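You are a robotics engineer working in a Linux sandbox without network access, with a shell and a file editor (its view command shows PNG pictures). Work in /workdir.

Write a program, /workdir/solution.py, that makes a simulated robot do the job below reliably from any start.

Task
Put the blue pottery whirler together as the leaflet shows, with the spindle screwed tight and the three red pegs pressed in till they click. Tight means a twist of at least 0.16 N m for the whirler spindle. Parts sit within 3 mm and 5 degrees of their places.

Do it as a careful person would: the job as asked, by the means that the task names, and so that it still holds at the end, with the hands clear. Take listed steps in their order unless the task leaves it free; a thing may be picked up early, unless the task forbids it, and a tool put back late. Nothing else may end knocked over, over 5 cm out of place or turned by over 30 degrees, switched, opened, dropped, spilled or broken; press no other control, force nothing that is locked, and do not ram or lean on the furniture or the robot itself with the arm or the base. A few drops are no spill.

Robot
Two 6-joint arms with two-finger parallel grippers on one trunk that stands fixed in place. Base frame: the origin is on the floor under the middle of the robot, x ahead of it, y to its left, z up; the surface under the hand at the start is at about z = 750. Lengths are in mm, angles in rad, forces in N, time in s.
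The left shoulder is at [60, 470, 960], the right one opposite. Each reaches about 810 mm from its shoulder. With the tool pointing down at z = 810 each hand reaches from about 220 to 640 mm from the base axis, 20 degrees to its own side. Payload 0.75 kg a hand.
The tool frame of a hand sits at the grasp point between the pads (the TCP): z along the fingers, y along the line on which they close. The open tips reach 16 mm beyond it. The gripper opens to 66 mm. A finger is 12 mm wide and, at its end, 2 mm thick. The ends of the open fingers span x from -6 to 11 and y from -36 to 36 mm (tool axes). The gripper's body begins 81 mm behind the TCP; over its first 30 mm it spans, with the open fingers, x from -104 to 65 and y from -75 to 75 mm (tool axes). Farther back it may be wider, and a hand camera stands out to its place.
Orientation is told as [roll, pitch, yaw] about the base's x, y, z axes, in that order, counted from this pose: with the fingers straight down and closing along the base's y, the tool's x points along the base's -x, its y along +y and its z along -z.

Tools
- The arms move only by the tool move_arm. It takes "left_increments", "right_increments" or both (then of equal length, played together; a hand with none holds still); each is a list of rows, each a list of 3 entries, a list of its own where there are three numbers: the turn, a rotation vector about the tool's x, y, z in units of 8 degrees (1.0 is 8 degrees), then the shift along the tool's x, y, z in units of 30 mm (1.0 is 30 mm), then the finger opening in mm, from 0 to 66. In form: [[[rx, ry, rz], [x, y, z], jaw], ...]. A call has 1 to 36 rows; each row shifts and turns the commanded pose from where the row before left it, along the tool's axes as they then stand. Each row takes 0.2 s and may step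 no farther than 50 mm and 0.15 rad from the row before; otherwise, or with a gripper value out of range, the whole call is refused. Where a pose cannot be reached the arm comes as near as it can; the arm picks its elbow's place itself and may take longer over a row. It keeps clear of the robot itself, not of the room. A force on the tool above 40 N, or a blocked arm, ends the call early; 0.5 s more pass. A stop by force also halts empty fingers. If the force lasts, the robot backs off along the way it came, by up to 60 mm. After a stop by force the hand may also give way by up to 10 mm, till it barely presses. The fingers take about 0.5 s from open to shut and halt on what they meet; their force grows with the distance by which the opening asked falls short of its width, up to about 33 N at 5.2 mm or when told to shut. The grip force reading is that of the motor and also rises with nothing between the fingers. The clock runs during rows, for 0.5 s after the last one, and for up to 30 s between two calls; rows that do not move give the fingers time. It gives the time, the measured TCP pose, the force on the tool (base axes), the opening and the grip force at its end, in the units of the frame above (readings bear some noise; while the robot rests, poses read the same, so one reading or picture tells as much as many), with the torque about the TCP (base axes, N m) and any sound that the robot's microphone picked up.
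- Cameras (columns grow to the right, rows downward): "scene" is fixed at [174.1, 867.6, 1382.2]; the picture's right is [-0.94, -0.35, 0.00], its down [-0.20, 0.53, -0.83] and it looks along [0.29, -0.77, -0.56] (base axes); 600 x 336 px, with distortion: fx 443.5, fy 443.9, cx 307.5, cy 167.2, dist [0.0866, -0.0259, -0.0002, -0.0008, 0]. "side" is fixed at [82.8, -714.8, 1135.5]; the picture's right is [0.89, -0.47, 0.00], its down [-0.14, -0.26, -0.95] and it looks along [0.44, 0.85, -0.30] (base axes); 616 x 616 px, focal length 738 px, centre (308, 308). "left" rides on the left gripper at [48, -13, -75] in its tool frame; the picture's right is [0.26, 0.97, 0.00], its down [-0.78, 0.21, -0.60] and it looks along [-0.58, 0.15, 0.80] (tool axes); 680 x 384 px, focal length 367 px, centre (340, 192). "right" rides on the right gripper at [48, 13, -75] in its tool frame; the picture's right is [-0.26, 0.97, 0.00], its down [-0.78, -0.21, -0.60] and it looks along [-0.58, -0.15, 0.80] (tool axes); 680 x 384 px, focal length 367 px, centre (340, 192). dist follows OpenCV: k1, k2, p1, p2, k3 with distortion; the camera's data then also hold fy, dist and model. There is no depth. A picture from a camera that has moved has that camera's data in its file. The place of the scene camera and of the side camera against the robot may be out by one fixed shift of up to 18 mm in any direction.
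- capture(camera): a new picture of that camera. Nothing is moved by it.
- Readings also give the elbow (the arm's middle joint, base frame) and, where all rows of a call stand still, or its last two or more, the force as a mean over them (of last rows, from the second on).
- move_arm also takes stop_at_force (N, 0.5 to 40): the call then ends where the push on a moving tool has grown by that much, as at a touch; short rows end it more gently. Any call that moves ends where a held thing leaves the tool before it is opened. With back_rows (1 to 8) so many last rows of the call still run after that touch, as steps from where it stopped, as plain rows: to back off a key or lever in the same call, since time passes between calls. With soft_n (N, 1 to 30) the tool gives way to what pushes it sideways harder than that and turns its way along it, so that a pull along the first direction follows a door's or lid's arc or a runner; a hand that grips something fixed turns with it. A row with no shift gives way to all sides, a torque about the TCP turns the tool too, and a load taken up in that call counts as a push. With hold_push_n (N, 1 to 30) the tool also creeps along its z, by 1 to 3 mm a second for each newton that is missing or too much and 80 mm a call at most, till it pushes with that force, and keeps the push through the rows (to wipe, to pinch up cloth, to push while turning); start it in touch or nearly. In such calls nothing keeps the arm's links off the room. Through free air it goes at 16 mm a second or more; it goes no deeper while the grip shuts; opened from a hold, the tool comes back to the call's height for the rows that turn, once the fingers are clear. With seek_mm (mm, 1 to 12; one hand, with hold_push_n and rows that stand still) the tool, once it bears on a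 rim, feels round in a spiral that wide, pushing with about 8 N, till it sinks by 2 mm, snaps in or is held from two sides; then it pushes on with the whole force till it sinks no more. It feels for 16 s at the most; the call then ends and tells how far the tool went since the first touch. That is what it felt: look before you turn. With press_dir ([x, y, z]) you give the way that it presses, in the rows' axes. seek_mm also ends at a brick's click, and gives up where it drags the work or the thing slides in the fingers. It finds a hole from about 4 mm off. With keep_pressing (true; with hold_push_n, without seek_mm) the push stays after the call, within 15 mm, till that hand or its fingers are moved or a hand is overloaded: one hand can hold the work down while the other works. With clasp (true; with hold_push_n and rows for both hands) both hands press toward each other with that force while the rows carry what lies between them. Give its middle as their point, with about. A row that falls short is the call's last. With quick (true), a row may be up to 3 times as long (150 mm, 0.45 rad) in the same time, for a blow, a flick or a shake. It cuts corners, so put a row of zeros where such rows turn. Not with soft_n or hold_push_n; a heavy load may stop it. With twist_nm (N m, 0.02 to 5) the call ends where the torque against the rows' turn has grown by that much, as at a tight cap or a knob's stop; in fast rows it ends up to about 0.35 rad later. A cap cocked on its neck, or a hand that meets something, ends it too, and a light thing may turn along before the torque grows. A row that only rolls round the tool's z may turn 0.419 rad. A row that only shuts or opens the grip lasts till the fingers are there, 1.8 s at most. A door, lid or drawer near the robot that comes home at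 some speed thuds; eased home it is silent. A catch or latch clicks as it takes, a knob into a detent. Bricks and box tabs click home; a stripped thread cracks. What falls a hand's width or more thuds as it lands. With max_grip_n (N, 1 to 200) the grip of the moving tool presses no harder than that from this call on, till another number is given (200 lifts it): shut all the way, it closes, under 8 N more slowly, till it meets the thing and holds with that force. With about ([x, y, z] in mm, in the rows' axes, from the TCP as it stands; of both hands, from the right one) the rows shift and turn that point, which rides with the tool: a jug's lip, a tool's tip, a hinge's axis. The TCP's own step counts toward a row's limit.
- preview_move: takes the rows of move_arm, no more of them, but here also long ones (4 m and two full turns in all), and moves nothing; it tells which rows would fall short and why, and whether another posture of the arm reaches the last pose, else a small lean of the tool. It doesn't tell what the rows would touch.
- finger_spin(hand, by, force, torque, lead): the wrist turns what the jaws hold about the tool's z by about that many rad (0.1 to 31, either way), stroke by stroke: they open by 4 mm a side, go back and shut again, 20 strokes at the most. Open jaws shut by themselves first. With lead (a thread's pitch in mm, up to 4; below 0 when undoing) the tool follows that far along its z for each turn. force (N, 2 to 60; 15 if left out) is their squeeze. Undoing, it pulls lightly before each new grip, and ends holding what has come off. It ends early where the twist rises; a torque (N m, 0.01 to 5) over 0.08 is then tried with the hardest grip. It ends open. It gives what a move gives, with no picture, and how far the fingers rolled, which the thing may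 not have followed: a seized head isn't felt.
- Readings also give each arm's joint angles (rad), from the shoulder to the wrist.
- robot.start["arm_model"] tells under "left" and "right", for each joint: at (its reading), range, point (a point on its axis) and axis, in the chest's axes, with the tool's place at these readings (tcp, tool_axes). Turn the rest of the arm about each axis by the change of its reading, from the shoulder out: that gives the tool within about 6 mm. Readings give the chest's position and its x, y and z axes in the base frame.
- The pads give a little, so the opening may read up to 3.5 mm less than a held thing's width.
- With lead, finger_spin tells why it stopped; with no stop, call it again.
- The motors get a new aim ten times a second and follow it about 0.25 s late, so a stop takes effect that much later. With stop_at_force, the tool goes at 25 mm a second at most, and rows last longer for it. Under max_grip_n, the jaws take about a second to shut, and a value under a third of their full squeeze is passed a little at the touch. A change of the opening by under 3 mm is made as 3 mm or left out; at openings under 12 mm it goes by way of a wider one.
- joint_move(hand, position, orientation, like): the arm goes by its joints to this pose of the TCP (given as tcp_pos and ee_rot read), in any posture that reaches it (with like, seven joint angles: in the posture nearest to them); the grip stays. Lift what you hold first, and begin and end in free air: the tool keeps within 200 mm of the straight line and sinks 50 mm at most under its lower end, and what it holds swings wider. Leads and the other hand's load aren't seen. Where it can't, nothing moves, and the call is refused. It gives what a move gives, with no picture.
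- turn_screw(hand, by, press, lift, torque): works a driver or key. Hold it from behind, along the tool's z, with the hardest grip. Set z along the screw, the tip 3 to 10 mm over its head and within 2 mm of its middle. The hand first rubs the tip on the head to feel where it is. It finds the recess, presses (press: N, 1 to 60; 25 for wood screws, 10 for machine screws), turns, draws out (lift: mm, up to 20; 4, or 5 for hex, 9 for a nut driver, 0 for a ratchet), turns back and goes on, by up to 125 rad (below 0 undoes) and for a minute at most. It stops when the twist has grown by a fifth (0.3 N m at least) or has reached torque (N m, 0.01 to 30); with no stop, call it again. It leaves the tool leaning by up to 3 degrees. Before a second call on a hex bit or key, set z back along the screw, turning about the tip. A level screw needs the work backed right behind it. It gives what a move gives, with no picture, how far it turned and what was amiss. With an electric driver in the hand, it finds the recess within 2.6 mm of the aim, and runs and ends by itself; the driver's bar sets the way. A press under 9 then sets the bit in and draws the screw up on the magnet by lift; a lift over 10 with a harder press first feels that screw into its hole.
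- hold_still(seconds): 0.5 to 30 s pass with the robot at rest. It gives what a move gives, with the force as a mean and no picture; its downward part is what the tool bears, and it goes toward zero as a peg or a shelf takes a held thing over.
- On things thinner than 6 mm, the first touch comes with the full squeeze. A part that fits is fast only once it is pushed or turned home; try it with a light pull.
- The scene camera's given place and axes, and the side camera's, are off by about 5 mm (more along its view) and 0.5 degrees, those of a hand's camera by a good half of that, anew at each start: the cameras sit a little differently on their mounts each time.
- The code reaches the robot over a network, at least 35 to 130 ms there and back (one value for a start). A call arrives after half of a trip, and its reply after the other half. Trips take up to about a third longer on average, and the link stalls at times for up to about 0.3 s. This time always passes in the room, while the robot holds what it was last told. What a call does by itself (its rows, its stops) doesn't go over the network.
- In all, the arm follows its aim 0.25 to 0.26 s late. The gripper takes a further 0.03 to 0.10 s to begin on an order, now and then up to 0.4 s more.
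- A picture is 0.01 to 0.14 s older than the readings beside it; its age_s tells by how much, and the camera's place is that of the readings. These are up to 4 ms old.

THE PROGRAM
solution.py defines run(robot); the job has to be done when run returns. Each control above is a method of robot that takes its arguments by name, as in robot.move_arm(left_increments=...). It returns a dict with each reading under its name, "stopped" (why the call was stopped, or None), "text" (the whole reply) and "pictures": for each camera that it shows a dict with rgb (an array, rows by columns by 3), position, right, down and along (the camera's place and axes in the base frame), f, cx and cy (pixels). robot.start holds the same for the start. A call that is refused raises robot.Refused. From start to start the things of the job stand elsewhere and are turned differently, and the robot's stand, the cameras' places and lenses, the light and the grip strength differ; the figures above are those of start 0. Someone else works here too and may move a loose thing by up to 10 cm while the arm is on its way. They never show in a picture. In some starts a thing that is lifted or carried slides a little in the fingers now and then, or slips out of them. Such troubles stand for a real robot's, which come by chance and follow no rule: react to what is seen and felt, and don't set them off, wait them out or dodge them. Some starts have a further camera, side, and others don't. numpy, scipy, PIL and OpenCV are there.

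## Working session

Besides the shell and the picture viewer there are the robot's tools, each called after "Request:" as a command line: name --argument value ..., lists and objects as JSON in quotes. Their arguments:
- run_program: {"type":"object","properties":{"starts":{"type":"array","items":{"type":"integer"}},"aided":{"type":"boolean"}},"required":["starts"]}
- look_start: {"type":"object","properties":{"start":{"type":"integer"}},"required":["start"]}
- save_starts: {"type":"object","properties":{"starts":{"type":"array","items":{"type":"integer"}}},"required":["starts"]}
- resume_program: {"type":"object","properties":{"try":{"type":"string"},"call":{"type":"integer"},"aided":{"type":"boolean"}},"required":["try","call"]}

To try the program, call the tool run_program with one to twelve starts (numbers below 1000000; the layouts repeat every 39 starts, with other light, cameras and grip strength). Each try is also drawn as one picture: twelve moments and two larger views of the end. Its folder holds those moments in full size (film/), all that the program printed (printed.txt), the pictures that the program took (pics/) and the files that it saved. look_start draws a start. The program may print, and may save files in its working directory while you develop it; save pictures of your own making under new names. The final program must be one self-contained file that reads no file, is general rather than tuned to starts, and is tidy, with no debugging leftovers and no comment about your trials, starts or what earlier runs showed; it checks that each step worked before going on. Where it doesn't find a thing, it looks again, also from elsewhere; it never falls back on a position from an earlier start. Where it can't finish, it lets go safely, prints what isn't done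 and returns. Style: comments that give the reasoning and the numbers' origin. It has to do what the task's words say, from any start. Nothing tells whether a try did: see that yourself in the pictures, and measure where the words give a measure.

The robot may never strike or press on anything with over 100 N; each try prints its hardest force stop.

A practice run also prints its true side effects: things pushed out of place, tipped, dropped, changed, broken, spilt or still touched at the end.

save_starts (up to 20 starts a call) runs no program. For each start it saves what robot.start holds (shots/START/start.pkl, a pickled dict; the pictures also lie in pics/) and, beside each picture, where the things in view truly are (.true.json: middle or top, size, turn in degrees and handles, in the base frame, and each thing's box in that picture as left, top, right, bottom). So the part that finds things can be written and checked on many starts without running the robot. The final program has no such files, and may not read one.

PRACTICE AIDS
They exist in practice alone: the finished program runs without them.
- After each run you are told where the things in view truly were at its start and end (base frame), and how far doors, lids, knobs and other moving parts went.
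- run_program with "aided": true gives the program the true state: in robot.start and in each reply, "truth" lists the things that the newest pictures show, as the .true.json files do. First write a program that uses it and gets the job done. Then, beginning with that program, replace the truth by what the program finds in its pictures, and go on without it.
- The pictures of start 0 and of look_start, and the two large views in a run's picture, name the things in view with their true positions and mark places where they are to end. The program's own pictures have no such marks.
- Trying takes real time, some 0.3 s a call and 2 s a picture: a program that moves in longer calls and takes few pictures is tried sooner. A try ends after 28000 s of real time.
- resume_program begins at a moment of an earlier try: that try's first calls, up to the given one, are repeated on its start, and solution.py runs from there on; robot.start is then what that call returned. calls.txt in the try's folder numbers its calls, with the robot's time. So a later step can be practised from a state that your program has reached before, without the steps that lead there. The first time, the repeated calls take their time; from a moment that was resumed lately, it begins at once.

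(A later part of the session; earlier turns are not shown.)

```bash
cd /workdir; cat src/p5*; cat src/p6*
```

```text
# ---------------------------------------------------------------- arm control

# Measured on the joints: friction holds each one still until its aim is
# DEADBAND away, gravity draws it SAG off its aim, and each new aim lands JITTER
# off at random.
DEADBAND = np.array([5, 12.8, 6.5, 4, 2, 8]) / 1000
SAG = np.array([0, 12, -7, 0, 4, 0]) / 1000
JITTER = 0.003
STIFFNESS = np.array([150, 265, 215, 50, 95, 15]) * 1000.0  # N mm per rad: motor torque against lag.


class Arm(Chain):
    """Drives one arm along joint paths, making up for friction and sag."""

    def __init__(self, robot, name):
        super().__init__(name)
        self.robot, self.name = robot, name
        self.jaw, self.sag, self.deadband = OPEN, SAG, DEADBAND
        self.other = None
        self.clicked = False  # Whether a click has been heard since the last grip.
        self.load = self.hold = None  # What the fingers hold (its pose in the tool's frame), and how.
        self.wood = np.array([0.42, 0.13])  # The table's tints in this camera, till they are measured.
        self.read(robot.start)
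        self.aim = self.q.copy()

    def read(self, reply):
        told = shift(reply[self.name + '_tcp_pos'])
        told[:3, :3] = Rotation.from_euler('xyz', reply[self.name + '_ee_rot']).as_matrix()
        self.q = self.untold(told @ FINGERS_DOWN)
        self.width = reply[self.name + '_width']
        self.force, self.twist = np.array(reply[self.name + '_contact_force']), reply[self.name + '_torque'][2]
        self.reply = reply

    def report(self, reply):
        """A resting arm creeps too, so each reply is read for both."""
        self.read(reply)
        self.other.read(reply)
        self.clicked |= any(sound in str(reply.get('heard')) for sound in ('click', 'snap'))

    @property
    def pose(self):
        return self.tool(self.q)

    def rows(self, poses):
        """move_arm rows that lead through these commanded poses."""
        steps = between(np.eye(4), inv(poses[:-1]) @ poses[1:])
        return [[(step[3:] / (8 * DEG)).tolist(), (step[:3] / 30).tolist(), float(self.jaw)] for step in steps]

    def play(self, aims, **options):
        """Send joint aims as rows; tells whether all of them ran."""
        rows = self.rows(self.told(np.array([self.aim, *aims])))
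        for first in range(0, len(rows), 36):
            self.report(self.robot.move_arm(**{self.name + '_increments': rows[first:first + 36]}, **options))
            if self.reply['stopped']:
                self.aim = self.q.copy()  # A stop leaves the command where the arm is.
                return False
        self.aim = np.array(aims[-1])
        return True

    def paced(self, start, end, pace):
        """Aims from start to end, at most pace mm and pace / 330 rad apart."""
        fine = self.told(np.linspace(start, end, 20))
        steps = between(fine[:-1], fine[1:])
        effort = 19 * max(norm(steps[:, :3], axis=1).max(), 330 * norm(steps[:, 3:], axis=1).max()) / pace
        if effort < 3:
            return list(np.linspace(start, end, int(effort) + 2)[1:])
        speeds = np.r_[0.4, np.ones(int(effort)), 0.5, 0.2]  # Ease in and out, so nothing swings.
        return list(start + np.outer(np.cumsum(speeds) / speeds.sum(), end - start))

    def go(self, path, pace, free=True, bend=0.0):
        """Go through these postures (free: touching nothing)."""
        aims, here, aim = [], self.q, self.aim
        for goal in path:
            # A moving joint's aim leads by the deadband; a resting one's sits in its middle.
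            way = np.sign(goal - here) * (np.abs(goal - here) > 0.001)
            lead = way * self.deadband - self.sag + bend
            aims += self.paced(aim, goal + lead, pace)
            here, aim = goal, goal + lead
        before = self.q
        if not self.play(aims):
            raise Trouble(self.reply['stopped'])
        if free:
            # What a joint has fallen short by tells its sag and friction in this posture.
            short = np.clip(goal - self.q, -0.012, 0.012) * (way != 0)
            stuck = np.abs(self.q - before) < 0.001
            short = np.where(stuck, way * np.maximum(np.abs(short), 0.004), short)
            self.sag = np.clip(self.sag - 0.38 * short, -0.06, 0.06)
            self.deadband = np.clip(self.deadband + 0.15 * short * way, 0.6 * DEADBAND, 1.7 * DEADBAND)

    def levers(self, point):
        """For each joint, how a point of the tool shifts and turns per rad."""
        return between(self.pose @ shift(point), self.tool(self.q + 1e-4 * np.eye(6)) @ shift(point)) / 1e-4

    def settle(self, goal, point=(0, 0, 0), within=0.7, tries=10, height=1.0, free=True):
        """Inch on till a point of the tool is where goal has it; gives what is left of the way.

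        Each joint that is moved adds its jitter, so only those are moved that gain more than
        they risk. A degree of turn counts as half a millimetre, a millimetre of height as height.
        """
        scale, tip = np.diag([1, 1, height] + [0.5 / DEG] * 3), shift(point)
        for attempt in range(tries + 1):
            miss = between(self.pose @ tip, goal @ tip) @ scale
            if norm(miss) < within or attempt == tries:
                return miss
            levers, choices = (self.levers(point) @ scale).T, []
            for chosen in grid(*[(0, 1)] * 6)[1:]:
                steps = np.linalg.lstsq(levers * chosen, miss, rcond=0.02)[0]
                risk = (chosen * (JITTER * norm(levers, axis=0)) ** 2).sum()
                choices.append((norm(miss - levers @ steps) ** 2 + 0.4 * risk, steps))
            self.go([self.q + min(choices, key=lambda choice: choice[0])[1]], 15, free)

    def steer(self, point, step, force):
        """Shift a point of the tool a little by the shoulder, whose jitter is nearly vertical, and the smooth wrist."""
        levers = self.levers(point)[:, :3].T * [0, 1, 0, 1, 1, 0]
        self.go([self.q + np.linalg.pinv(levers, 0.05) @ step], 4, False, self.bend(force, point))

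    def grip(self, jaw, rows=3, **options):
        """Set the fingers and give them time."""
        self.jaw = jaw
        return self.play([self.aim] * rows, **options)

    def bend(self, force, point):
        """How far beyond the joints their aims must lie for a point of the tool to push with this force."""
        return self.levers(point)[:, :3] @ force / STIFFNESS

    def roll(self, goal, step, **options):
        """Turn the wrist's last joint alone to this aim; tells whether it ran unstopped."""
        aims = np.tile(self.aim, (int(abs(goal - self.aim[5]) / step) + 1, 1))
        aims[:, 5] = np.linspace(self.aim[5], goal, len(aims) + 1)[1:]
        return self.play(aims, **options)


# ------------------------------------------- looking: calibration and search

def area(step, *heights):
    """Places all over the stretch that the hands can reach, on the table or this high over it."""
    return grid(np.arange(200, 760, step), np.arange(-400, 580, step), TABLE + np.array(heights or [0]))


def ray(pixel):
    """A pixel's direction in a hand camera's frame."""
    return unit(np.r_[np.array(pixel) - (340, 192), 367.4])


def resting(shape):
    """How well a part's pose is known from the top it rests on, before a fit."""
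    return doubt([10, 10, 1.5, 10, 10, 15] if shape in (PEG, SPINDLE) else [10, 10, 0.7, 0.5, 0.5, 15])


class Eyes:
    """Moves the hands about to look: calibrates the arms and finds the parts."""

    def __init__(self, robot):
        self.robot, self.room = robot, Room(unknown=HEAD_TOP + 10, wall=540.0)
        self.left, self.right = self.arms = Arm(robot, 'left'), Arm(robot, 'right')
        self.left.other, self.right.other = self.right, self.left
        self.views = [View(robot.start['pictures'][arm.name], arm) for arm in self.arms]
        self.optics = self.views[0]  # Both cameras are built alike, so any view tells what another would show.
        self.foot = None
        self.chance = np.random.default_rng(0)

    def travel(self, arm, goal):
        """Take the arm to a posture; the other one waits out of the way."""
        for mover, target in ((arm.other, PARKED), (arm, goal)):
            if np.abs(mover.q - target).max() > (0.06 if mover is not arm else 0.001):
                route = self.room.route(mover, target)
                if route is None:
                    raise Trouble(f'no free way for the {mover.name} hand')
                mover.go(*route)

    def look(self, arm):
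        view = View(self.robot.capture(camera=arm.name)['pictures'][arm.name], arm)
        self.views = self.views[-30:] + [view]
        return view

    def stands(self, arm, target, distances, steepest=90, flattest=40, count=1500):
        """Random postures in which the target shows between the open fingertips."""
        pick = self.chance.uniform
        aim = ray((340, 125))
        cameras = (shift(target) @ turn(Z, pick(-np.pi, np.pi, count))
                   @ turn(Y, (90 - pick(flattest, steepest, count)) * DEG) @ shift(np.outer(pick(*distances, count), Z))
                   @ turn(Z, pick(-np.pi, np.pi, count)) @ FINGERS_DOWN @ turn(np.cross(aim, Z)))
        q = arm.solve(cameras @ inv(arm.lens()))
        return q[arm.leeway(q) > 0.03]

    def go_to_best(self, arm, postures, costs, margin=20.0):
        """Go to the cheapest of the postures that is clear and can be got to; an empty hand opens there."""
        order = np.argsort(costs)[:400]
        for first in range(0, len(order), 40):
            batch = postures[order[first:first + 40]]
            for goal in batch[self.room.clearance(arm, batch, OPEN, arm.load) > margin][:4]:
                if self.room.route(arm, goal) is not None:
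                    self.travel(arm, goal)
                    if arm.jaw != OPEN and not arm.load:
                        arm.grip(OPEN)
                    return True
        return False

    # The fingertips give each camera's place on its hand, and the foot, seen from
    # several sides, gives the joints' zeros: in truth it stays where it is.

    def see_fingers(self, arm, view):
        """The middle of the open fingertips in the camera's frame."""
        view.free[:] = 1
        guess = best_poses([view], OpenFingers, view.tool[None], grid(*[spread(12, 2)] * 3), 1.5, 1)[0][1]
        fit = Fit(OpenFingers, guess, [view], doubt([5, 5, 5, 0.3, 0.3, 0.3]), 2)
        if fit.match < 0.5:
            return None
        arm.error[6:9] += (spot(view.tool) - spot(fit.pose)) @ view.tool[:3, :3]
        return carry(inv(view.camera) @ fit.pose, FINGERTIP * Z[None])[0]

    def see_foot(self, view):
        """The foot's fit in a view whose place may still be centimetres off, or None."""
        loose = doubt([30, 30, 30, 5, 5, 0.1])
        fits = [Fit(FOOT, pose, [view], loose, 6)
                for height in (-20, -7, 7, 20) for _, pose in scan([view], [view.free], FOOT, area(6, height), 6)[:1]]
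        fits = [fit for fit in fits if fit.match > 0.4 and fit.tint > 0.45 and fit.visible > 0.45]
        if not fits:
            return None
        # The dome's outline fits nearly as well at other tilts, so those are tried too.
        best = max(fits, key=lambda fit: fit.match * fit.visible ** 0.3)
        fits = [Fit(FOOT, nudge(best.pose, np.r_[0, 0, 0, tilt]), [view], loose, 4) for tilt in circle(3 * DEG, 0, 4)]
        best = max(fits + [best], key=lambda fit: fit.match)
        return best if best.match > 0.68 else None

    def adjust(self, tips, sightings):
        """Least squares for both arms' errors and the foot's place; gives the covariance and each sighting's misfit."""
        size = len(ERROR_SIZES)
        scales = np.r_[ERROR_SIZES, ERROR_SIZES, 100, 100]
        owners, q, seen, weights = (np.array(column) for column in zip(*sightings))

        def misfits(state):
            values, rows, feet = state * scales, [state[:-2]], seen.copy()
            for arm, error in zip(self.arms, (values[:size], values[size:-2])):
                if tips[arm] is not None:
                    rows.append((carry(arm.lens(error), tips[arm][None])[0] - FINGERTIP * Z) / 0.35)
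                if arm in owners:
                    feet[owners == arm] = arm.camera(q[owners == arm], error) @ seen[owners == arm]
            off = np.c_[spot(feet) - np.r_[values[-2:], TABLE], -feet[:, 1, 2], feet[:, 0, 2]]
            return np.concatenate(rows + [(weights @ off[..., None]).ravel()])

        state = np.r_[self.left.error, self.right.error, self.foot.middle[:2]] / scales
        for _ in range(5):
            misfit = misfits(state)
            slopes = np.array([misfits(state + 1e-4 * step) - misfit for step in np.eye(len(state))]).T / 1e-4
            trust = 1 / (1 + (misfit / 4) ** 2)  # A poor sighting must not drag the rest along.
            covariance = inv(slopes.T @ (slopes * trust[:, None]) + 1e-6 * np.eye(len(state)))
            state -= covariance @ slopes.T @ (trust * misfit)
        values = state * scales
        self.left.error, self.right.error = values[:size], values[size:-2]
        self.foot.pose = shift(np.r_[values[-2:], TABLE])
        return covariance * np.outer(scales, scales), norm(misfit[-5 * len(q):].reshape(-1, 5), axis=1)

    def telling_stands(self, arm, covariance):
        """Postures to see the foot from, and how little each would tell about this arm."""
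        size = len(ERROR_SIZES)
        own = np.r_[np.arange(size) + (size if arm is self.right else 0), -2, -1]
        q = self.stands(arm, self.foot.middle, (215, 400), flattest=28, count=5000)[:500]
        seen = inv(arm.camera(q)) @ self.foot.pose
        slopes = [between(self.foot.pose, arm.camera(q, arm.error + 1e-3 * step) @ seen) / 1e-3 / step.sum()
                  for step in np.diag(ERROR_SIZES)]
        slopes = np.stack(slopes + [np.tile(-axis, (len(q), 1)) for axis in np.eye(6)[:2]], 2)
        noise = np.outer(norm(spot(seen), axis=1) / 250, [0.4, 0.4, 0.6, 0.3 * DEG, 0.3 * DEG])
        slopes = slopes[:, :5] / noise[..., None]
        gain = np.linalg.slogdet(np.eye(5) + slopes @ covariance[np.ix_(own, own)] @ slopes.transpose(0, 2, 1))[1]
        return q, 0.15 * np.abs(q - arm.q).max(1) - gain

    def calibrate(self):
        self.learn_wood()
        tips = {arm: self.see_fingers(arm, view) for arm, view in zip(self.arms, self.views)}
        for _ in range(3):
            self.learn_wood()
            self.find_foot()
            if self.sight_foot(tips):
                return self.learn_wood()
            # Sightings that keep disagreeing mean that the foot was moved meanwhile.
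            self.views = [self.look(arm) for arm in self.arms]
            for arm in self.arms:
                arm.error = np.r_[np.zeros(6), arm.error[6:9], np.zeros(9)]
        raise Trouble('the arms could not be calibrated on the foot')

    def sight_foot(self, tips, wanted=8):
        """Gather sightings till each arm has enough that agree; tells whether it has."""
        sightings, covariance = [], np.diag(np.r_[ERROR_SIZES, ERROR_SIZES, 30, 30] ** 2)
        for _ in range(3 * wanted + 2):
            counts = {arm: sum(sighting[0] is arm for sighting in sightings) for arm in self.arms}
            arm = self.right if counts[self.right] < wanted else self.left
            if counts[arm] >= wanted:
                return True
            # At first the hand may be 30 mm from where it seems to be.
            if not self.go_to_best(arm, *self.telling_stands(arm, covariance), margin=45 if counts[arm] < 2 else 22):
                break
            view = self.look(arm)
            fit = self.see_foot(view)
            if fit:
                sightings.append((arm, view.q, inv(view.camera) @ fit.pose, self.weights(fit, view)))
                covariance, misfits = self.adjust(tips, sightings)
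                TRACE('calib', arm, fit, misfits.max())
                if counts[arm] >= 4 and misfits.max() > 7:  # Five errors of size 1 make about 2.2.
                    del sightings[misfits.argmax()]
                    covariance, _ = self.adjust(tips, sightings)
        return False

    @staticmethod
    def weights(fit, view):
        """What turns a sighting's errors in place and tilt into independent ones of size 1."""
        # Edges are good to about half a pixel; the joints' readings to 0.15 mm and 0.05 degrees.
        covariance = inv(fit.knowledge / 0.5 ** 2 + doubt([30, 30, 30, 5, 5, 0.1]))[:5, :5]
        sight = spot(fit.pose) - view.eye
        covariance[:3, :3] += (0.15 ** 2 + (0.05 * DEG * norm(sight)) ** 2) * np.eye(3) + np.outer(sight, sight) / 1e6
        covariance[3:, 3:] += (0.15 * DEG) ** 2 * np.eye(2)
        return inv(np.linalg.cholesky(covariance))

    def learn_wood(self):
        """Bring the views up to date, and take the table's colour in each camera from them."""
        for view in self.views:
            view.place()
        for arm in self.arms:
            tints = np.hstack([view.wood() for view in self.views if view.arm is arm])
            if tints.shape[1] > 50:
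                arm.wood = np.median(tints, 1)

    def find_foot(self):
        """The foot roughly, from the newest pictures or else from further ones."""
        self.room.things, self.room.wall = [], 540.0
        views = self.views
        for _ in range(14):
            fits = [fit for fit in map(self.see_foot, views) if fit]
            if fits:
                place = spot(max(fits, key=lambda fit: fit.match * fit.visible).pose)
                self.foot = Thing(FOOT, shift(np.r_[place[:2], TABLE]))
                # The leaflet cannot stand nearer than the foot's far rim.
                self.room.things, self.room.wall = [self.foot], place[0] + 80
                return
            views = [self.explore(self.views, area(10), area(10).mean(0))]
        raise Trouble('the foot is nowhere to be seen')

    def explore(self, views, wanted, centre):
        """Take the picture that shows most of those wanted places which the views have not, first near centre."""
        def shown(camera, mask):
            # A place counts only if a part on it would show whole, from near and steep enough.
            local = carry(inv(camera), wanted + 10 * Z)
            inland = cv2.distanceTransform(np.pad(mask[1:-1, 1:-1], 1), cv2.DIST_L2, 3)
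            room = self.optics.look_up(inland, self.optics.pixels(local)) * local[..., 2] / self.optics.focal
            distance = norm(local, axis=-1)
            return np.clip(room / 30, 0, 1) * (distance < 500) * (spot(camera)[..., 2:] - TABLE > 0.6 * distance)

        large = [thing for thing in self.room.things if thing.shape in (FOOT, HEAD, LEAFLET)]
        need = np.exp(-(apart(wanted, centre) / 280) ** 2) * (Room(large).distance(wanted + 20 * Z, table=False) > 0)
        for view in views:
            need *= 1 - 0.7 * shown(view.camera, view.beside(large))
        options = []
        for arm in self.arms:
            targets = wanted[self.chance.choice(len(wanted), 2000, p=(need + 1e-9) / (need + 1e-9).sum())]
            q = self.stands(arm, targets, (300, 440), flattest=45, count=2000)[:150]
            if len(q):
                gain = shown(arm.camera(q), self.optics.between_fingers(arm)) @ need
                # A hand that holds something is better left at rest.
                options.append((-gain / (1 + 0.05 * np.abs(q - arm.q).max(1) + 2 * bool(arm.load)), q, arm))
        for costs, q, arm in sorted(options, key=lambda option: option[0].min()):
            if self.go_to_best(arm, q, costs):
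                return self.look(arm)
        raise Trouble('no place to look from')

    def find_leaflet(self):
        places = grid(self.foot.middle[0] + np.arange(80, 340, 8), np.arange(-250, 450, 12), [TABLE])
        poses = turn(Z, SHEET.headings) @ LEANING
        for _ in range(4):
            guess = best_poses(self.views, SHEET, poses, places, 7, 1)[0][1]
            fit = Fit(SHEET, guess, self.views, doubt([20, 20, 1, 0.5, 0.5, 5]), 10)
            TRACE('leaflet', fit)
            if fit.match > 0.4 and fit.tint > 0.45:
                self.room.things.append(Thing(LEAFLET, fit.pose))
                return
            self.explore([], places[places[:, 0] < self.foot.middle[0] + 230][::5], self.foot.middle)
        raise Trouble('the leaflet is nowhere to be seen')

    def search(self, shape, views, places, count):
        """Up to count new parts of this shape that two or more of the views agree on."""
        known = [thing for thing in self.room.things if thing.shape is not BOARD]
        flat = places[:, 2].max() == TABLE or shape is HEAD
        masks = [view.beside(known if flat else []) for view in views]
        step, levels, found = STEPS[shape], np.unique(places[:, 2]), []
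        for score, guess in scan(views, masks, RIM if shape is HEAD else shape, places, step)[:3 + 2 * count]:
            if len(found) == count or score < 0.45:
                break
            body = carry(guess, shape.skin)
            best = showing_best(views, masks, body, 3)
            if len(best) < 2 or any(other.distance(spot(guess)[None]) < 4 for other in found):
                continue
            # The search is done again, finer, in the views that show just this place.
            headings = shape.headings
            if shape in (PEG, SPINDLE):
                headings = np.arctan2(guess[1, 2], guess[0, 2]) + grid([0, np.pi], spread(10, 5) * DEG).sum(1)
            place = np.r_[spot(guess)[:2], levels[np.abs(levels - body[:, 2].min()).argmin()]]
            score, guess = best_poses(best, shape, shape.poses(headings), place + grid(*[spread(3 * step, 2)] * 2, [0]), 1.8, 1)[0]
            fit = Fit(shape, guess, best, resting(shape))
            # The cameras' places are a little off; a part that nearly rests on its top does rest on it.
            off = between(guess, fit.pose)
            rests = abs(off[2]) < 3.2 and abs(lean(fit.pose) - lean(guess)) < 4 * DEG
            thing = Thing(shape, nudge(guess, off * [1, 1, 0, 0, 0, 1]) if rests else fit.pose)
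            alone = all(other.distance(carry(thing.pose, shape.skin)).min() > -4 and norm(other.middle - thing.middle) > 14
                        for other in known + found)
            # Someone may have moved it meanwhile, so the newest picture of the place must agree.
            latest = Fit(shape, fit.pose, [max(showing_best(views, masks, body, 8), key=views.index)], resting(shape))
            TRACE('search', score, fit, len(best), rests, alone, latest)
            if fit.match > 0.42 and score + fit.match > 1.12 and fit.tint > 0.5 and alone and latest.match + latest.tint > 0.8:
                found.append(thing)
        return found

    def search_fallen(self, shape, views, places):
        """The best fit of a part that lies on a known thing or leans against it, its middle near places; or None."""
        known = Room([thing for thing in self.room.things if thing.shape is not LEAFLET])
        masks, step, fits = [view.free for view in views], STEPS[shape] + 1, []
        gaps = known.distance(places, table=False)
        places = places[(gaps > 0.35 * (shape.high - shape.low).min()) & (gaps < 0.8 * shape.radius)]
        for _, guess in scan(views, masks, RIM if shape is HEAD else shape, places, step, fallen=True)[:16]:
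            best = showing_best(views, masks, carry(guess, shape.skin), 3)
            middle = carry(guess, shape.middle[None])[0]
            if len(best) < 2 or any(norm(thing.middle - middle) < 11 for thing in known.things):
                continue
            spins = turn(Z, {HEAD: HEAD.headings[::2], SPINDLE: around(24)[:4]}.get(shape, [0.0]))
            tilts = turn(np.r_[[0 * Z], circle(7 * DEG, 0, 6)])
            poses = (guess @ shift(shape.middle) @ tilts[:, None] @ spins @ shift(-shape.middle)).reshape(-1, 4, 4)
            _, guess = best_poses(best, shape, poses, grid(*[spread(step, step / 2)] * 3), 1.5, 1)[0]
            fit = Fit(shape, guess, best, doubt([10, 10, 10, 15, 15, 15]))
            gap = known.distance(carry(fit.pose, shape.skin), table=False).min()
            TRACE('fallen', fit, gap)
            # It has to touch what bears it, and cannot be sunk in it.
            if -4 < gap < 5 and carry(fit.pose, shape.skin)[:, 2].min() > TABLE - 4 and fit.tint > 0.5:
                fits.append(fit)
        return max(fits, key=lambda fit: fit.match, default=None)

    def find_board(self, ring, views):
        """The board's pose, from a ring that sits on one of its posts; or None."""
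        poses = (turn(Z, BOARD.headings)[:, None] @ shift(-POSTS)).reshape(-1, 4, 4)
        place = np.r_[spot(ring.pose)[:2], TABLE + POST_TOP]
        views = showing_best(views, [view.free for view in views], place + circle(60, 0, 12), 4)
        scores = np.mean([view.rate(BOARD, poses, place[None], 3)[:, 0] for view in views], 0)
        fits = [Fit(BOARD, shift(place) @ poses[k], views, resting(BOARD), 4) for k in np.argsort(-scores)[:5]]
        fit = max(fits, key=lambda fit: fit.match)
        TRACE('board', scores.max(), fit)
        return fit.pose if fit.match > 0.35 else None

    def survey(self):
        """Look about till every part is found."""
        room = self.room
        if not room.of(LEAFLET):
            self.find_leaflet()
        for attempt in range(9):
            if attempt % 3 == 2:  # Older pictures are at odds with newer ones if something was moved.
                self.views = self.views[-5:]
            for _ in range(3):
                self.explore(self.views, area(12), self.foot.middle)
            for shape, count in PARTS.items():
                heights = [0] if shape not in THICKNESS else [POST_TOP] if attempt < 2 else RING_LEVELS
                if len(room.of(shape)) < count:
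                    room.things += self.search(shape, self.views, area(STEPS[shape], *heights), count - len(room.of(shape)))
            for ring in filter(on_post, room.things):
                pose = None if room.of(BOARD) else self.find_board(ring, self.views)
                room.things += [] if pose is None else [Thing(BOARD, pose)]
            if room.of(BOARD) and all(len(room.of(shape)) == count for shape, count in PARTS.items()):
                room.unknown = 25.0
                return
        raise Lost('not all parts could be found')

    def look_for(self, shape, heights, near, tall=HEAD_TOP, fallen=False):
        """Look about, round near and then farther, for one more part of this shape; gives its pose and the views."""
        views, unknown = [], self.room.unknown
        self.room.unknown = tall + 10
        try:
            for turn_number, reach in enumerate((125, 125, 125, 220, 400, 900, 900)):
                wanted, places = area(12), area(STEPS[shape], *heights)
                for _ in range(2 if reach < 300 else 4):
                    views.append(self.explore(views, wanted[apart(wanted, near) < reach], near))
                found = self.search(shape, views, places[apart(places, near) < reach], 1)
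                if not found and fallen and turn_number:
                    places = area(STEPS[shape] + 1, *np.arange(4, 150, STEPS[shape] + 1))
                    fit = self.search_fallen(shape, views, places[apart(places, near) < min(reach, 260)])
                    found = [fit] if fit and fit.match > 0.62 - 0.03 * turn_number else []
                if found:
                    return found[0].pose, views
        finally:
            self.room.unknown = unknown
        raise Lost(f'the {shape.name} is nowhere to be seen')


def on_post(thing):
    return thing.shape in THICKNESS and abs(spot(thing.pose)[2] - TABLE - POST_TOP) < 3.5 and lean(thing.pose) < 5 * DEG


PARTS = {HEAD: 1, PEG: 3, WASHER: 2, BALL_RING: 1, SPINDLE: 1}
STEPS = {FOOT: 6, HEAD: 5, SPINDLE: 4, PEG: 3, WASHER: 3, BALL_RING: 3}  # The search's grid for each part.
RING_LEVELS = [0, BOARD_TOP, POST_TOP]
```

```bash
cd /workdir; cat src/p7*; cat src/p8*
```

```text
# ------------------------------------------------------------ planning grips

class Hold:
    """One way to pinch a part, given in the part's frame; it may be spun about the part's axis.

    The pinched point is at height on that axis, and the tool is tilted about the
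    line of the pinch. thickness lies between the pads, each finger stays gap off
    it on the way there, and the tips reach depth beyond it. Where room is short,
    the hand comes in off centre (slide) or across (skew), and the closing fingers
    bring the part round.
    """

    def __init__(self, thickness, gap, depth, height, tilt, slide=0.0, skew=0.0, cost=0.0, lengthwise=0):
        self.thickness, self.pad = thickness, np.array([PAD_X, 0, FINGERTIP - depth])
        self.jaw = thickness + 2 * gap + 0.4 * abs(skew)
        self.cost = cost + 0.25 * abs(slide) + 0.05 * abs(skew)
        pinch = turn(X, np.pi / 2 * lengthwise) @ FINGERS_DOWN @ turn(Y, tilt * DEG) @ shift(-self.pad)
        self.tool = shift(height * Z) @ pinch
        self.entry = shift(height * Z) @ turn(X, skew * DEG) @ shift(slide * Y) @ pinch

    def suits(self, shape):
        """Whether the fingers miss the rest of the part, on the way in and when shut."""
        way = self.entry @ shift(np.outer([0, -8, -16, -24], Z))
        fingers = [carry(way[:, None], both_fingers(FINGER, self.jaw)), carry(self.tool, both_fingers(FINGER, self.thickness + 4))]
        return min(shape.distance(points).min() for points in fingers) > 0.9


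def both_ways(*sizes):
    return np.unique(np.r_[sizes, np.negative(sizes)])


def pin_holds(thickness, gap, depth, heights, cost=0.0):
    """Spindle and pegs lie flat and end upright, so a tool tilted by about 45 degrees to their
    axis is equally far from the vertical at both ends of the way. Larger tilts serve to
    lay them down elsewhere."""
    plain = grid(heights, both_ways(42, 46, 50, 55, 60, 66, 78, 90, 104, 118, 132), [0], [0])
    tilts = both_ways(46, 60, 75, 90, 105, 120, 134)
    awkward = np.r_[grid(heights, tilts, both_ways(gap - 2), [0]), grid(heights[:1], tilts, [0], both_ways(18, 36))]
    return [Hold(thickness, gap, depth, *way, cost + 0.02 * abs(way[0] - heights[0])) for way in np.r_[plain, awkward]]


def ring_holds(height):
    """On its post a ring is pinched deep; on the table there is room for the very tips only.

    The camera looks 37 degrees off the tool's axis, and places a ring best from straight above.
    """
    return [Hold(38, 7, depth, height, tilt, cost=cost + 0.8 * np.sin((tilt + 37) * DEG) ** 2)
            for depth, cost in ((height + 0.5, 0), (1.7, 1)) for tilt in both_ways(0, 8, 16, 24, 32, 40, 46)]


HOLDS = {
    SPINDLE: pin_holds(16, 8, 4.5, [4, 14, 24]) + pin_holds(34.6, 6, 5, [-20], 1.0),
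    PEG: pin_holds(16, 7, 3.2, [5, 11]) + [Hold(42, 6, 3.5, 0, 0, cost=0.5, lengthwise=way) for way in (-1, 1)],
    WASHER: ring_holds(3.5),
    BALL_RING: ring_holds(4.0),
    # The spokes leave room for 8 mm of fingertip beside the hub.
    HEAD: [Hold(42, 6, 7.5, HEAD_TOP, tilt) for tilt in both_ways(0, 4, 8)],
    FOOT: [Hold(48, 8, 4, 37, tilt) for tilt in both_ways(0, 10, 20, 30, 40, 50)],
}
HOLDS = {shape: [hold for hold in holds if hold.suits(shape)] for shape, holds in HOLDS.items()}
LAST_LOOK = shift([14, 0, -70])  # From here, in the frame of a grip, the part shows whole.
DETOUR = 2.5  # The cost of laying a part down and taking it anew, on the scale of effort.


def effort(arm, tools, jaws, things, askew=0.4):
    """How awkward tool poses are (inf: impossible), with the ways back along the tool and straight up."""
    costs = np.full(tools.shape[:-2], np.inf)
    # Fingers that close askew to the table would scrape it with one tip.
    chosen = (tools[..., 2, 2] < -0.3) & (np.abs(tools[..., 2, 1]) < askew)
    tools, jaws = tools[chosen], np.broadcast_to(jaws, chosen.shape)[chosen]
    if len(tools):
        q = arm.solve(np.array([tools, tools @ shift(-20 * Z), shift(55 * Z) @ tools, tools @ LAST_LOOK]))
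        leeway, room = arm.leeway(q).min(0), Room(things)
        least = np.where((leeway > 0) & (np.abs(q - q[0]).max((0, 2)) < 0.7), 7.0, 0.0)
        for postures, opening, reserve in zip(q, (jaws, jaws, jaws, np.full(len(jaws), OPEN)), (0, 0, 3, 3)):
            good = least > 0.6
            if good.any():
                least[good] = np.minimum(least[good], room.clearance(arm, postures[good], opening[good]) - reserve)
        # Hand and things are placed to about 2 mm each, so less than 4 of room is a gamble.
        cost = (0.12 * (7 - least) + 0.45 * np.maximum(4 - least, 0) + 3 * np.maximum(0.25 - leeway, 0)
                + 3 * np.abs(tools[:, 2, 1]) + 0.15 * np.abs(q[0, :, 3]) + 1.3 * (np.pi - lean(tools)) ** 2)
        for shunned in arm.shunned:
            cost += 1.5 * np.exp(-((between(shunned, tools) / np.repeat([10, 0.3], 3)) ** 2).sum(1))
        costs[chosen] = np.where(least > 0.6, cost, np.inf)
    return costs


def best_spins(arm, shape, poses, grips, jaws, things, askew=0.4):
    """For each pose of a part and each grip: the least effort, and the spin about its axis that gives it."""
    spins = turn(Z, around(6 if shape is HEAD else 72))
    costs = effort(arm, poses[:, None, None] @ spins @ np.array(grips)[:, None], np.array(jaws)[:, None], things, askew)
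    return costs.min(2), spins[costs.argmin(2)]


def free_places(arms, things, shape, count=20):
    """Poses in which a part could lie free on the table or the board, first those that both hands reach best."""
    room, poses = Room(things), shape.poses(around(12) if shape in (PEG, SPINDLE) else [0.0])[::len(shape.rests)]
    # The table is a rectangle that begins 390 or more in front of the leaflet, so what lies
    # between the things on it is table too.
    sides = np.concatenate([carry(thing.pose, thing.shape.skin)[:, 1] for thing in things])
    places = grid(room.of(LEAFLET)[0].pose[0, 3] + np.arange(shape.radius - 385, -70, 14),
                  np.arange(sides.min() + shape.radius, sides.max() - shape.radius, 14), [TABLE])
    for board in room.of(BOARD) if shape is not HEAD else []:
        places = np.r_[places, carry(board.pose, grid(spread(120 - shape.radius, 20), [59 - shape.radius], [BOARD_TOP]))]
    poses = shift(places)[:, None] @ poses
    # The room round each pose is taken at the height of the part's top, clear of what it lies on.
    outlines = carry(poses, shape.skin[::4])
    outlines[..., 2] = np.maximum(outlines[..., 2], places[:, 2, None, None] + 14)
    gaps = room.distance(outlines, table=False).min(2) * (room.distance(places + 110 * Z, table=False) > 20)[:, None]
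    reach = np.max([apart(places, spot(arm.shoulder)) for arm in arms], 0)
    chosen = []
    for k in np.argsort(reach - 5 * np.minimum(gaps, 30).mean(1)):
        if len(chosen) < count and gaps[k].max() > 12 and (apart(places[k], places[chosen]) > 45).all():
            chosen.append(k)
    return poses[chosen][gaps[chosen] > 12]


def plan(arms, thing, places, now, later):
    """How to get a part to one of places: arm, hold, its spin, and where to lay the part down first (or None).

    now are the things round it at present, later those when its turn comes.
    """
    def costs(arm, poses, holds, things, grip='tool', askew=0.4):
        grips, jaws = zip(*[(getattr(hold, grip), hold.jaw) for hold in holds])
        return best_spins(arm, thing.shape, poses, grips, jaws, things, askew)

    holds, options = np.array(HOLDS[thing.shape]), []
    own = np.array([hold.cost for hold in holds])
    plain = np.array([np.array_equal(hold.tool, hold.entry) for hold in holds])
    # Holds that differ only in how the hand comes in are alike at the place.
    _, first, alike = np.unique([hold.tool.round(3) for hold in holds], True, True, axis=0)
    alike = alike.ravel()
    puts = {arm: costs(arm, places, holds[first], later)[0].min(0)[alike] + own for arm in arms}
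    for arm in arms:
        usable = np.flatnonzero(np.isfinite(puts[arm]))
        if len(usable):
            (take,), (spins,) = costs(arm, thing.pose[None], holds[usable], later, 'entry')
            k = (take + puts[arm][usable]).argmin()
            options.append((take[k] + puts[arm][usable[k]], arm, holds[usable[k]], spins[k], None))
    if not any(option[0] < 2 + DETOUR for option in options):
        rests = free_places(arms, set(now + later), thing.shape)
        onward = np.full(len(rests), 12.0)  # Even without a way on from there, another place is a gain.
        for arm in arms if len(rests) else []:
            few = np.argsort(puts[arm] + 9 * ~plain)[:6]
            onward = np.minimum(onward, (costs(arm, rests, holds[few], later, askew=0.01)[0] + puts[arm][few]).min(1))
        onward += spot(rests)[:, 2] > TABLE + BOARD_TOP + 4  # From the board a part may roll off.
        for arm in arms if len(rests) else []:
            (take,), (spins,) = costs(arm, thing.pose[None], holds, now, 'entry')
            order = np.argsort(take + own)[:np.isfinite(take).sum()]
            few = order[np.sort(np.unique(alike[order], return_index=True)[1])[:12]]
            if not len(few):
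                continue
            totals = (take + own)[few] + costs(arm, rests, holds[few], now, askew=0.01)[0] + onward[:, None] + DETOUR
            where, k = np.unravel_index(totals.argmin(), totals.shape)
            options.append((totals.min(), arm, holds[few[k]], spins[few[k]], rests[where]))
    total, *best = min(options, key=lambda option: option[0], default=[np.inf])
    TRACE('plan', thing, total, *best)
    if np.isinf(total):
        raise Trouble(f'no way to take the {thing.shape.name}')
    return best


# ------------------------------------------------------ taking and laying down

class Hands(Eyes):
    """Takes parts up, lowers them onto things and lets them go."""

    def line(self, arm, goal, pace=20.0, **options):
        """Move the tool straight to a pose."""
        start = arm.pose
        step = between(start, goal)
        shares = np.linspace(0, 1, 2 + int(norm(step[:3]) / 28))[1:]
        arm.go(arm.solve(nudge(start, np.outer(shares, step))), pace, **options)

    def besides(self, thing):
        return [other for other in self.room.things if other is not thing]

    @staticmethod
    def refit(thing, view, reach=8.0, turns=(0.0,), prior=None):
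        """Fit a standing or lying part to a new view, near where it was."""
        poses = nudge(thing.pose, np.outer(turns, np.eye(6)[5]))
        offsets = grid(spread(reach, 1.3), spread(reach, 1.3), [0])
        guess = best_poses([view], thing.shape, poses, offsets, 1.2, 1)[0][1]
        return Fit(thing.shape, guess, [view], resting(thing.shape) if prior is None else prior, 2)

    def grasp(self, arm, thing, hold, spin):
        """Look at a part from close by and grip it."""
        arm.jaw = OPEN
        arm.shunned.append(thing.pose @ spin @ hold.entry)  # Till it has worked.
        self.travel(arm, arm.solve(thing.pose @ spin @ hold.entry @ LAST_LOOK))
        turns = spread(12, 6) * DEG if thing.shape in (PEG, SPINDLE, HEAD) else [0.0]
        fit = self.refit(thing, self.look(arm), turns=turns)
        TRACE('before', thing, fit)
        if fit.match < 0.5 or fit.tint < 0.45:
            raise Missing(thing)
        thing.pose = fit.pose if thing.shape is HEAD else aligned(fit.pose, thing.pose)
        goal = thing.pose @ spin @ hold.entry
        arm.jaw = hold.jaw
        self.line(arm, goal @ shift(-18 * Z))
        miss = arm.settle(goal @ shift(-14 * Z), hold.pad, 1.3)
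        TRACE('near', miss[:3])
        self.line(arm, goal @ shift(-1 * Z), 8, free=False)
        miss = arm.settle(goal, hold.pad, 1.3, tries=4, free=False)
        TRACE('at', miss[:3], arm.force)
        if norm(miss[:3]) > 4.5:
            raise Trouble(f'the fingers are held up on their way to the {thing.shape.name}')
        arm.grip(0, 4)
        TRACE('gripped', arm.width, between(arm.pose, goal)[:3], arm.force)
        self.room.things.remove(thing)
        # Where the hand has missed its aim, the part lies off it the other way, except between the pads.
        off = spot(inv(arm.pose) @ goal) * [1, 0, 1]
        arm.load, arm.hold, arm.bare_sag = Thing(thing.shape, shift(off) @ inv(spin @ hold.tool)), hold, arm.sag
        arm.load.part, arm.clicked = thing, False
        if not self.holds(arm):
            self.let_go(arm, thing.pose)
            raise Trouble(f'the fingers missed the {thing.shape.name}')
        arm.shunned.pop()

    def take(self, arm, thing, hold, spin):
        self.grasp(arm, thing, hold, spin)
        self.line(arm, shift(55 * Z) @ arm.pose)
        TRACE('lifted', arm.width, arm.force, arm.sag * 1000)
        self.check_grip(arm)

    @staticmethod
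    def holds(arm):
        # The pads give by up to 3.5, and a hexagon may turn from its corners onto its flats.
        return -7 < arm.width - arm.hold.thickness < 3.5

    def check_grip(self, arm):
        if not self.holds(arm):
            raise Trouble(f'the {arm.load.shape.name} has slipped')

    @staticmethod
    def see_load(arm, view):
        """Fit the held part to a view; tells whether it has moved. It can only slide or swing between the pads."""
        load, pad = arm.load, arm.hold.pad
        swings = view.tool @ shift(pad) @ turn(Y, spread(20, 4) * DEG) @ shift(-pad) @ load.pose
        rolls = turn(Z, spread(30, 10) * DEG if load.shape is SPINDLE else [0.0])
        offsets = grid(spread(7, 1), [0], spread(6, 1.5)) @ view.tool[:3, :3].T
        # Seen end on, a peg is easily mixed up with the bosses behind it, so its red edges count twice.
        views = [view, view.only('red')] if load.shape is PEG else [view]
        fits = [Fit(load.shape, guess, views, doubt([3, 0.5, 3, 1, 6, 1], view.tool), 1.5)
                for _, guess in best_poses(views, load.shape, (swings[:, None] @ rolls).reshape(-1, 4, 4), offsets, 0.8)]
        # Mostly it sits as before, so a fit that asks for a change has to be the better by that much.
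        before = view.tool @ load.pose
        fits.append(Fit(load.shape, before, views, doubt([0.02] * 6), 1.5))
        fit = max(fits, key=lambda fit: fit.match - norm(between(before, fit.pose) / np.repeat([100, 2], 3)))
        TRACE('load', load, inv(view.tool) @ fit.pose, fit)
        if fit.match < 0.45:
            raise Trouble(f'the {load.shape.name} does not lie in the fingers as it should')
        load.pose = view.load.pose = inv(view.tool) @ fit.pose
        return norm(spot(fit.pose) - spot(before)) > 2.5 or fit.pose[:3, 2] @ before[:3, 2] < np.cos(4 * DEG)

    def best_put(self, arm, places):
        """The one of places that the load is best put at, spun as suits the hand."""
        costs, spins = best_spins(arm, arm.load.shape, places, [inv(arm.load.pose)], [arm.hold.jaw], self.room.things)
        if np.isinf(costs.min(initial=np.inf)):
            raise Trouble(f'no way to put the {arm.load.shape.name} down')
        return places[costs.argmin()] @ spins[costs.argmin(), 0]

    @staticmethod
    def hover(arm, place, point, within):
        """Bring a point of the load to where place has it, or a little over or under."""
        miss = arm.settle(place @ inv(arm.load.pose), carry(arm.load.pose, point[None])[0], within, height=0.35)
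        TRACE('hover', miss)

    @staticmethod
    def feel_in(arm, place, point):
        """Lower a point of the load plumb into an opening that it meets at place; gives its offset from there.

        Where the rim holds it up, it feels round in a spiral with a push of a few newtons;
        about 7 N would swing it in the pads. Under a push the arm slides outward more readily
        than inward, so it starts a millimetre toward its shoulder.
        """
        held, inward = carry(arm.load.pose, point[None]), unit((spot(arm.shoulder) - spot(place)) * [1, 1, 0])

        def offset():
            return (carry(arm.pose, held) - carry(place, point[None]))[0]

        here, plumb, stalls, probes = offset(), inward, 0, 0
        # The spindle comes to rest on its thread, only 2 deep.
        while here[2] > -4.5 and stalls < {SPINDLE: 3, PEG: 7}.get(arm.load.shape, 12):
            probe = (0.9 + 0.17 * probes) * carry(turn(Z, 150 * DEG * (stalls - 1)), inward[None])[0] * bool(probes)
            across = (plumb + probe - here) * [1, 1, 0]
            push = (1.5 + 0.15 * stalls) * bool(stalls)
            arm.steer(held[0], across - (1.5 if stalls else 3) * Z, push * (unit(probe) - Z))
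            before, here = here, offset()
            if here[2] > before[2] - 0.6:
                stalls, probes = stalls + 1, probes + (here[2] < 3)
            elif probes:
                plumb, probes = here if here[2] < -0.5 else plumb, 0
            TRACE('dip', here, probe[:2], arm.force, arm.width)
        return here

    def lower(self, arm, place, low, step=4.0):
        """Step the load straight down till it is at low over its place or sinks no more; gives its height."""
        def height():
            return spot(arm.pose @ arm.load.pose)[2] - spot(place)[2]

        stalls = 0
        while height() > low and stalls < 3:
            before = height()
            # A stalled step is repeated a little longer, which pushes a few newtons harder.
            aim = max(before - step, low - 2) - 1.5 * stalls
            self.line(arm, shift(aim * Z) @ place @ inv(arm.load.pose), 10, free=False)
            stalls = stalls + 1 if height() > before - 0.7 else 0
            TRACE('lower', spot(arm.pose @ arm.load.pose) - spot(place), arm.force, arm.width, arm)
        return height()

    def let_go(self, arm, pose):
        """Open the fingers, note the part at pose, and back off along the tool."""
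        thing, tool = arm.load.part, arm.pose
        arm.grip(arm.hold.jaw, 4)
        thing.pose, arm.load, arm.sag = pose, None, arm.bare_sag
        self.room.things.append(thing)
        TRACE('released', between(tool, arm.pose)[:3])
        self.line(arm, tool @ shift(-24 * Z), 12)
        arm.jaw = OPEN
        self.line(arm, tool @ LAST_LOOK)

    def lay_down(self, arm, rests):
        """Lay the load on the table, in the handiest of these poses."""
        try:
            rest = self.best_put(arm, rests)
        except Trouble:  # The fingertips reach below the part, so it has to fall the last bit.
            rest = self.best_put(arm, shift(7 * Z) @ rests)
        arm.shunned.append(rest @ inv(arm.load.pose))
        self.travel(arm, arm.solve(shift(50 * Z) @ rest @ inv(arm.load.pose)))
        self.line(arm, shift(14 * Z) @ rest @ inv(arm.load.pose))
        self.lower(arm, rest, 0.0, 7)
        arm.shunned.pop()
        off = spot(arm.pose @ arm.load.pose) - spot(rest)
        self.let_go(arm, shift(np.r_[off[:2], spot(rests[0] - rest)[2]]) @ rest)

    def empty(self, arm):
        """Lay down whatever the hand still holds; how that sits in the fingers is no longer sure."""
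        if arm.load:
            self.lay_down(arm, shift(2 * Z) @ free_places(self.arms, self.room.things, arm.load.shape))

    def back_off(self, arm):
        """After trouble, draw a hand back into the open; gives the part that has slipped out of it, if any."""
        arm.grip(arm.jaw, 2)
        gone = None
        if arm.load and (arm.width < 3 or arm.load.shape is FOOT):
            gone, held = arm.load.part, arm.pose @ arm.load.pose
            gone.pose = shift(spot(held) - spot(gone.pose)) @ gone.pose
            arm.load, arm.sag = None, arm.bare_sag
        if not arm.load and arm.jaw == 0:
            arm.grip(min(arm.width + 14, OPEN))
        for _ in range(2):
            if self.room.clearance(arm, arm.q[None], arm.width, arm.load)[0] < 14:
                # A load may be on the shaft or in a hole; empty fingers leave the way they came.
                goal = shift(40 * Z) @ arm.pose if arm.load else arm.pose @ shift(-35 * Z)
                if arm.leeway(arm.solve(goal)) > -0.1:
                    self.line(arm, goal, 12)
        return gone
```

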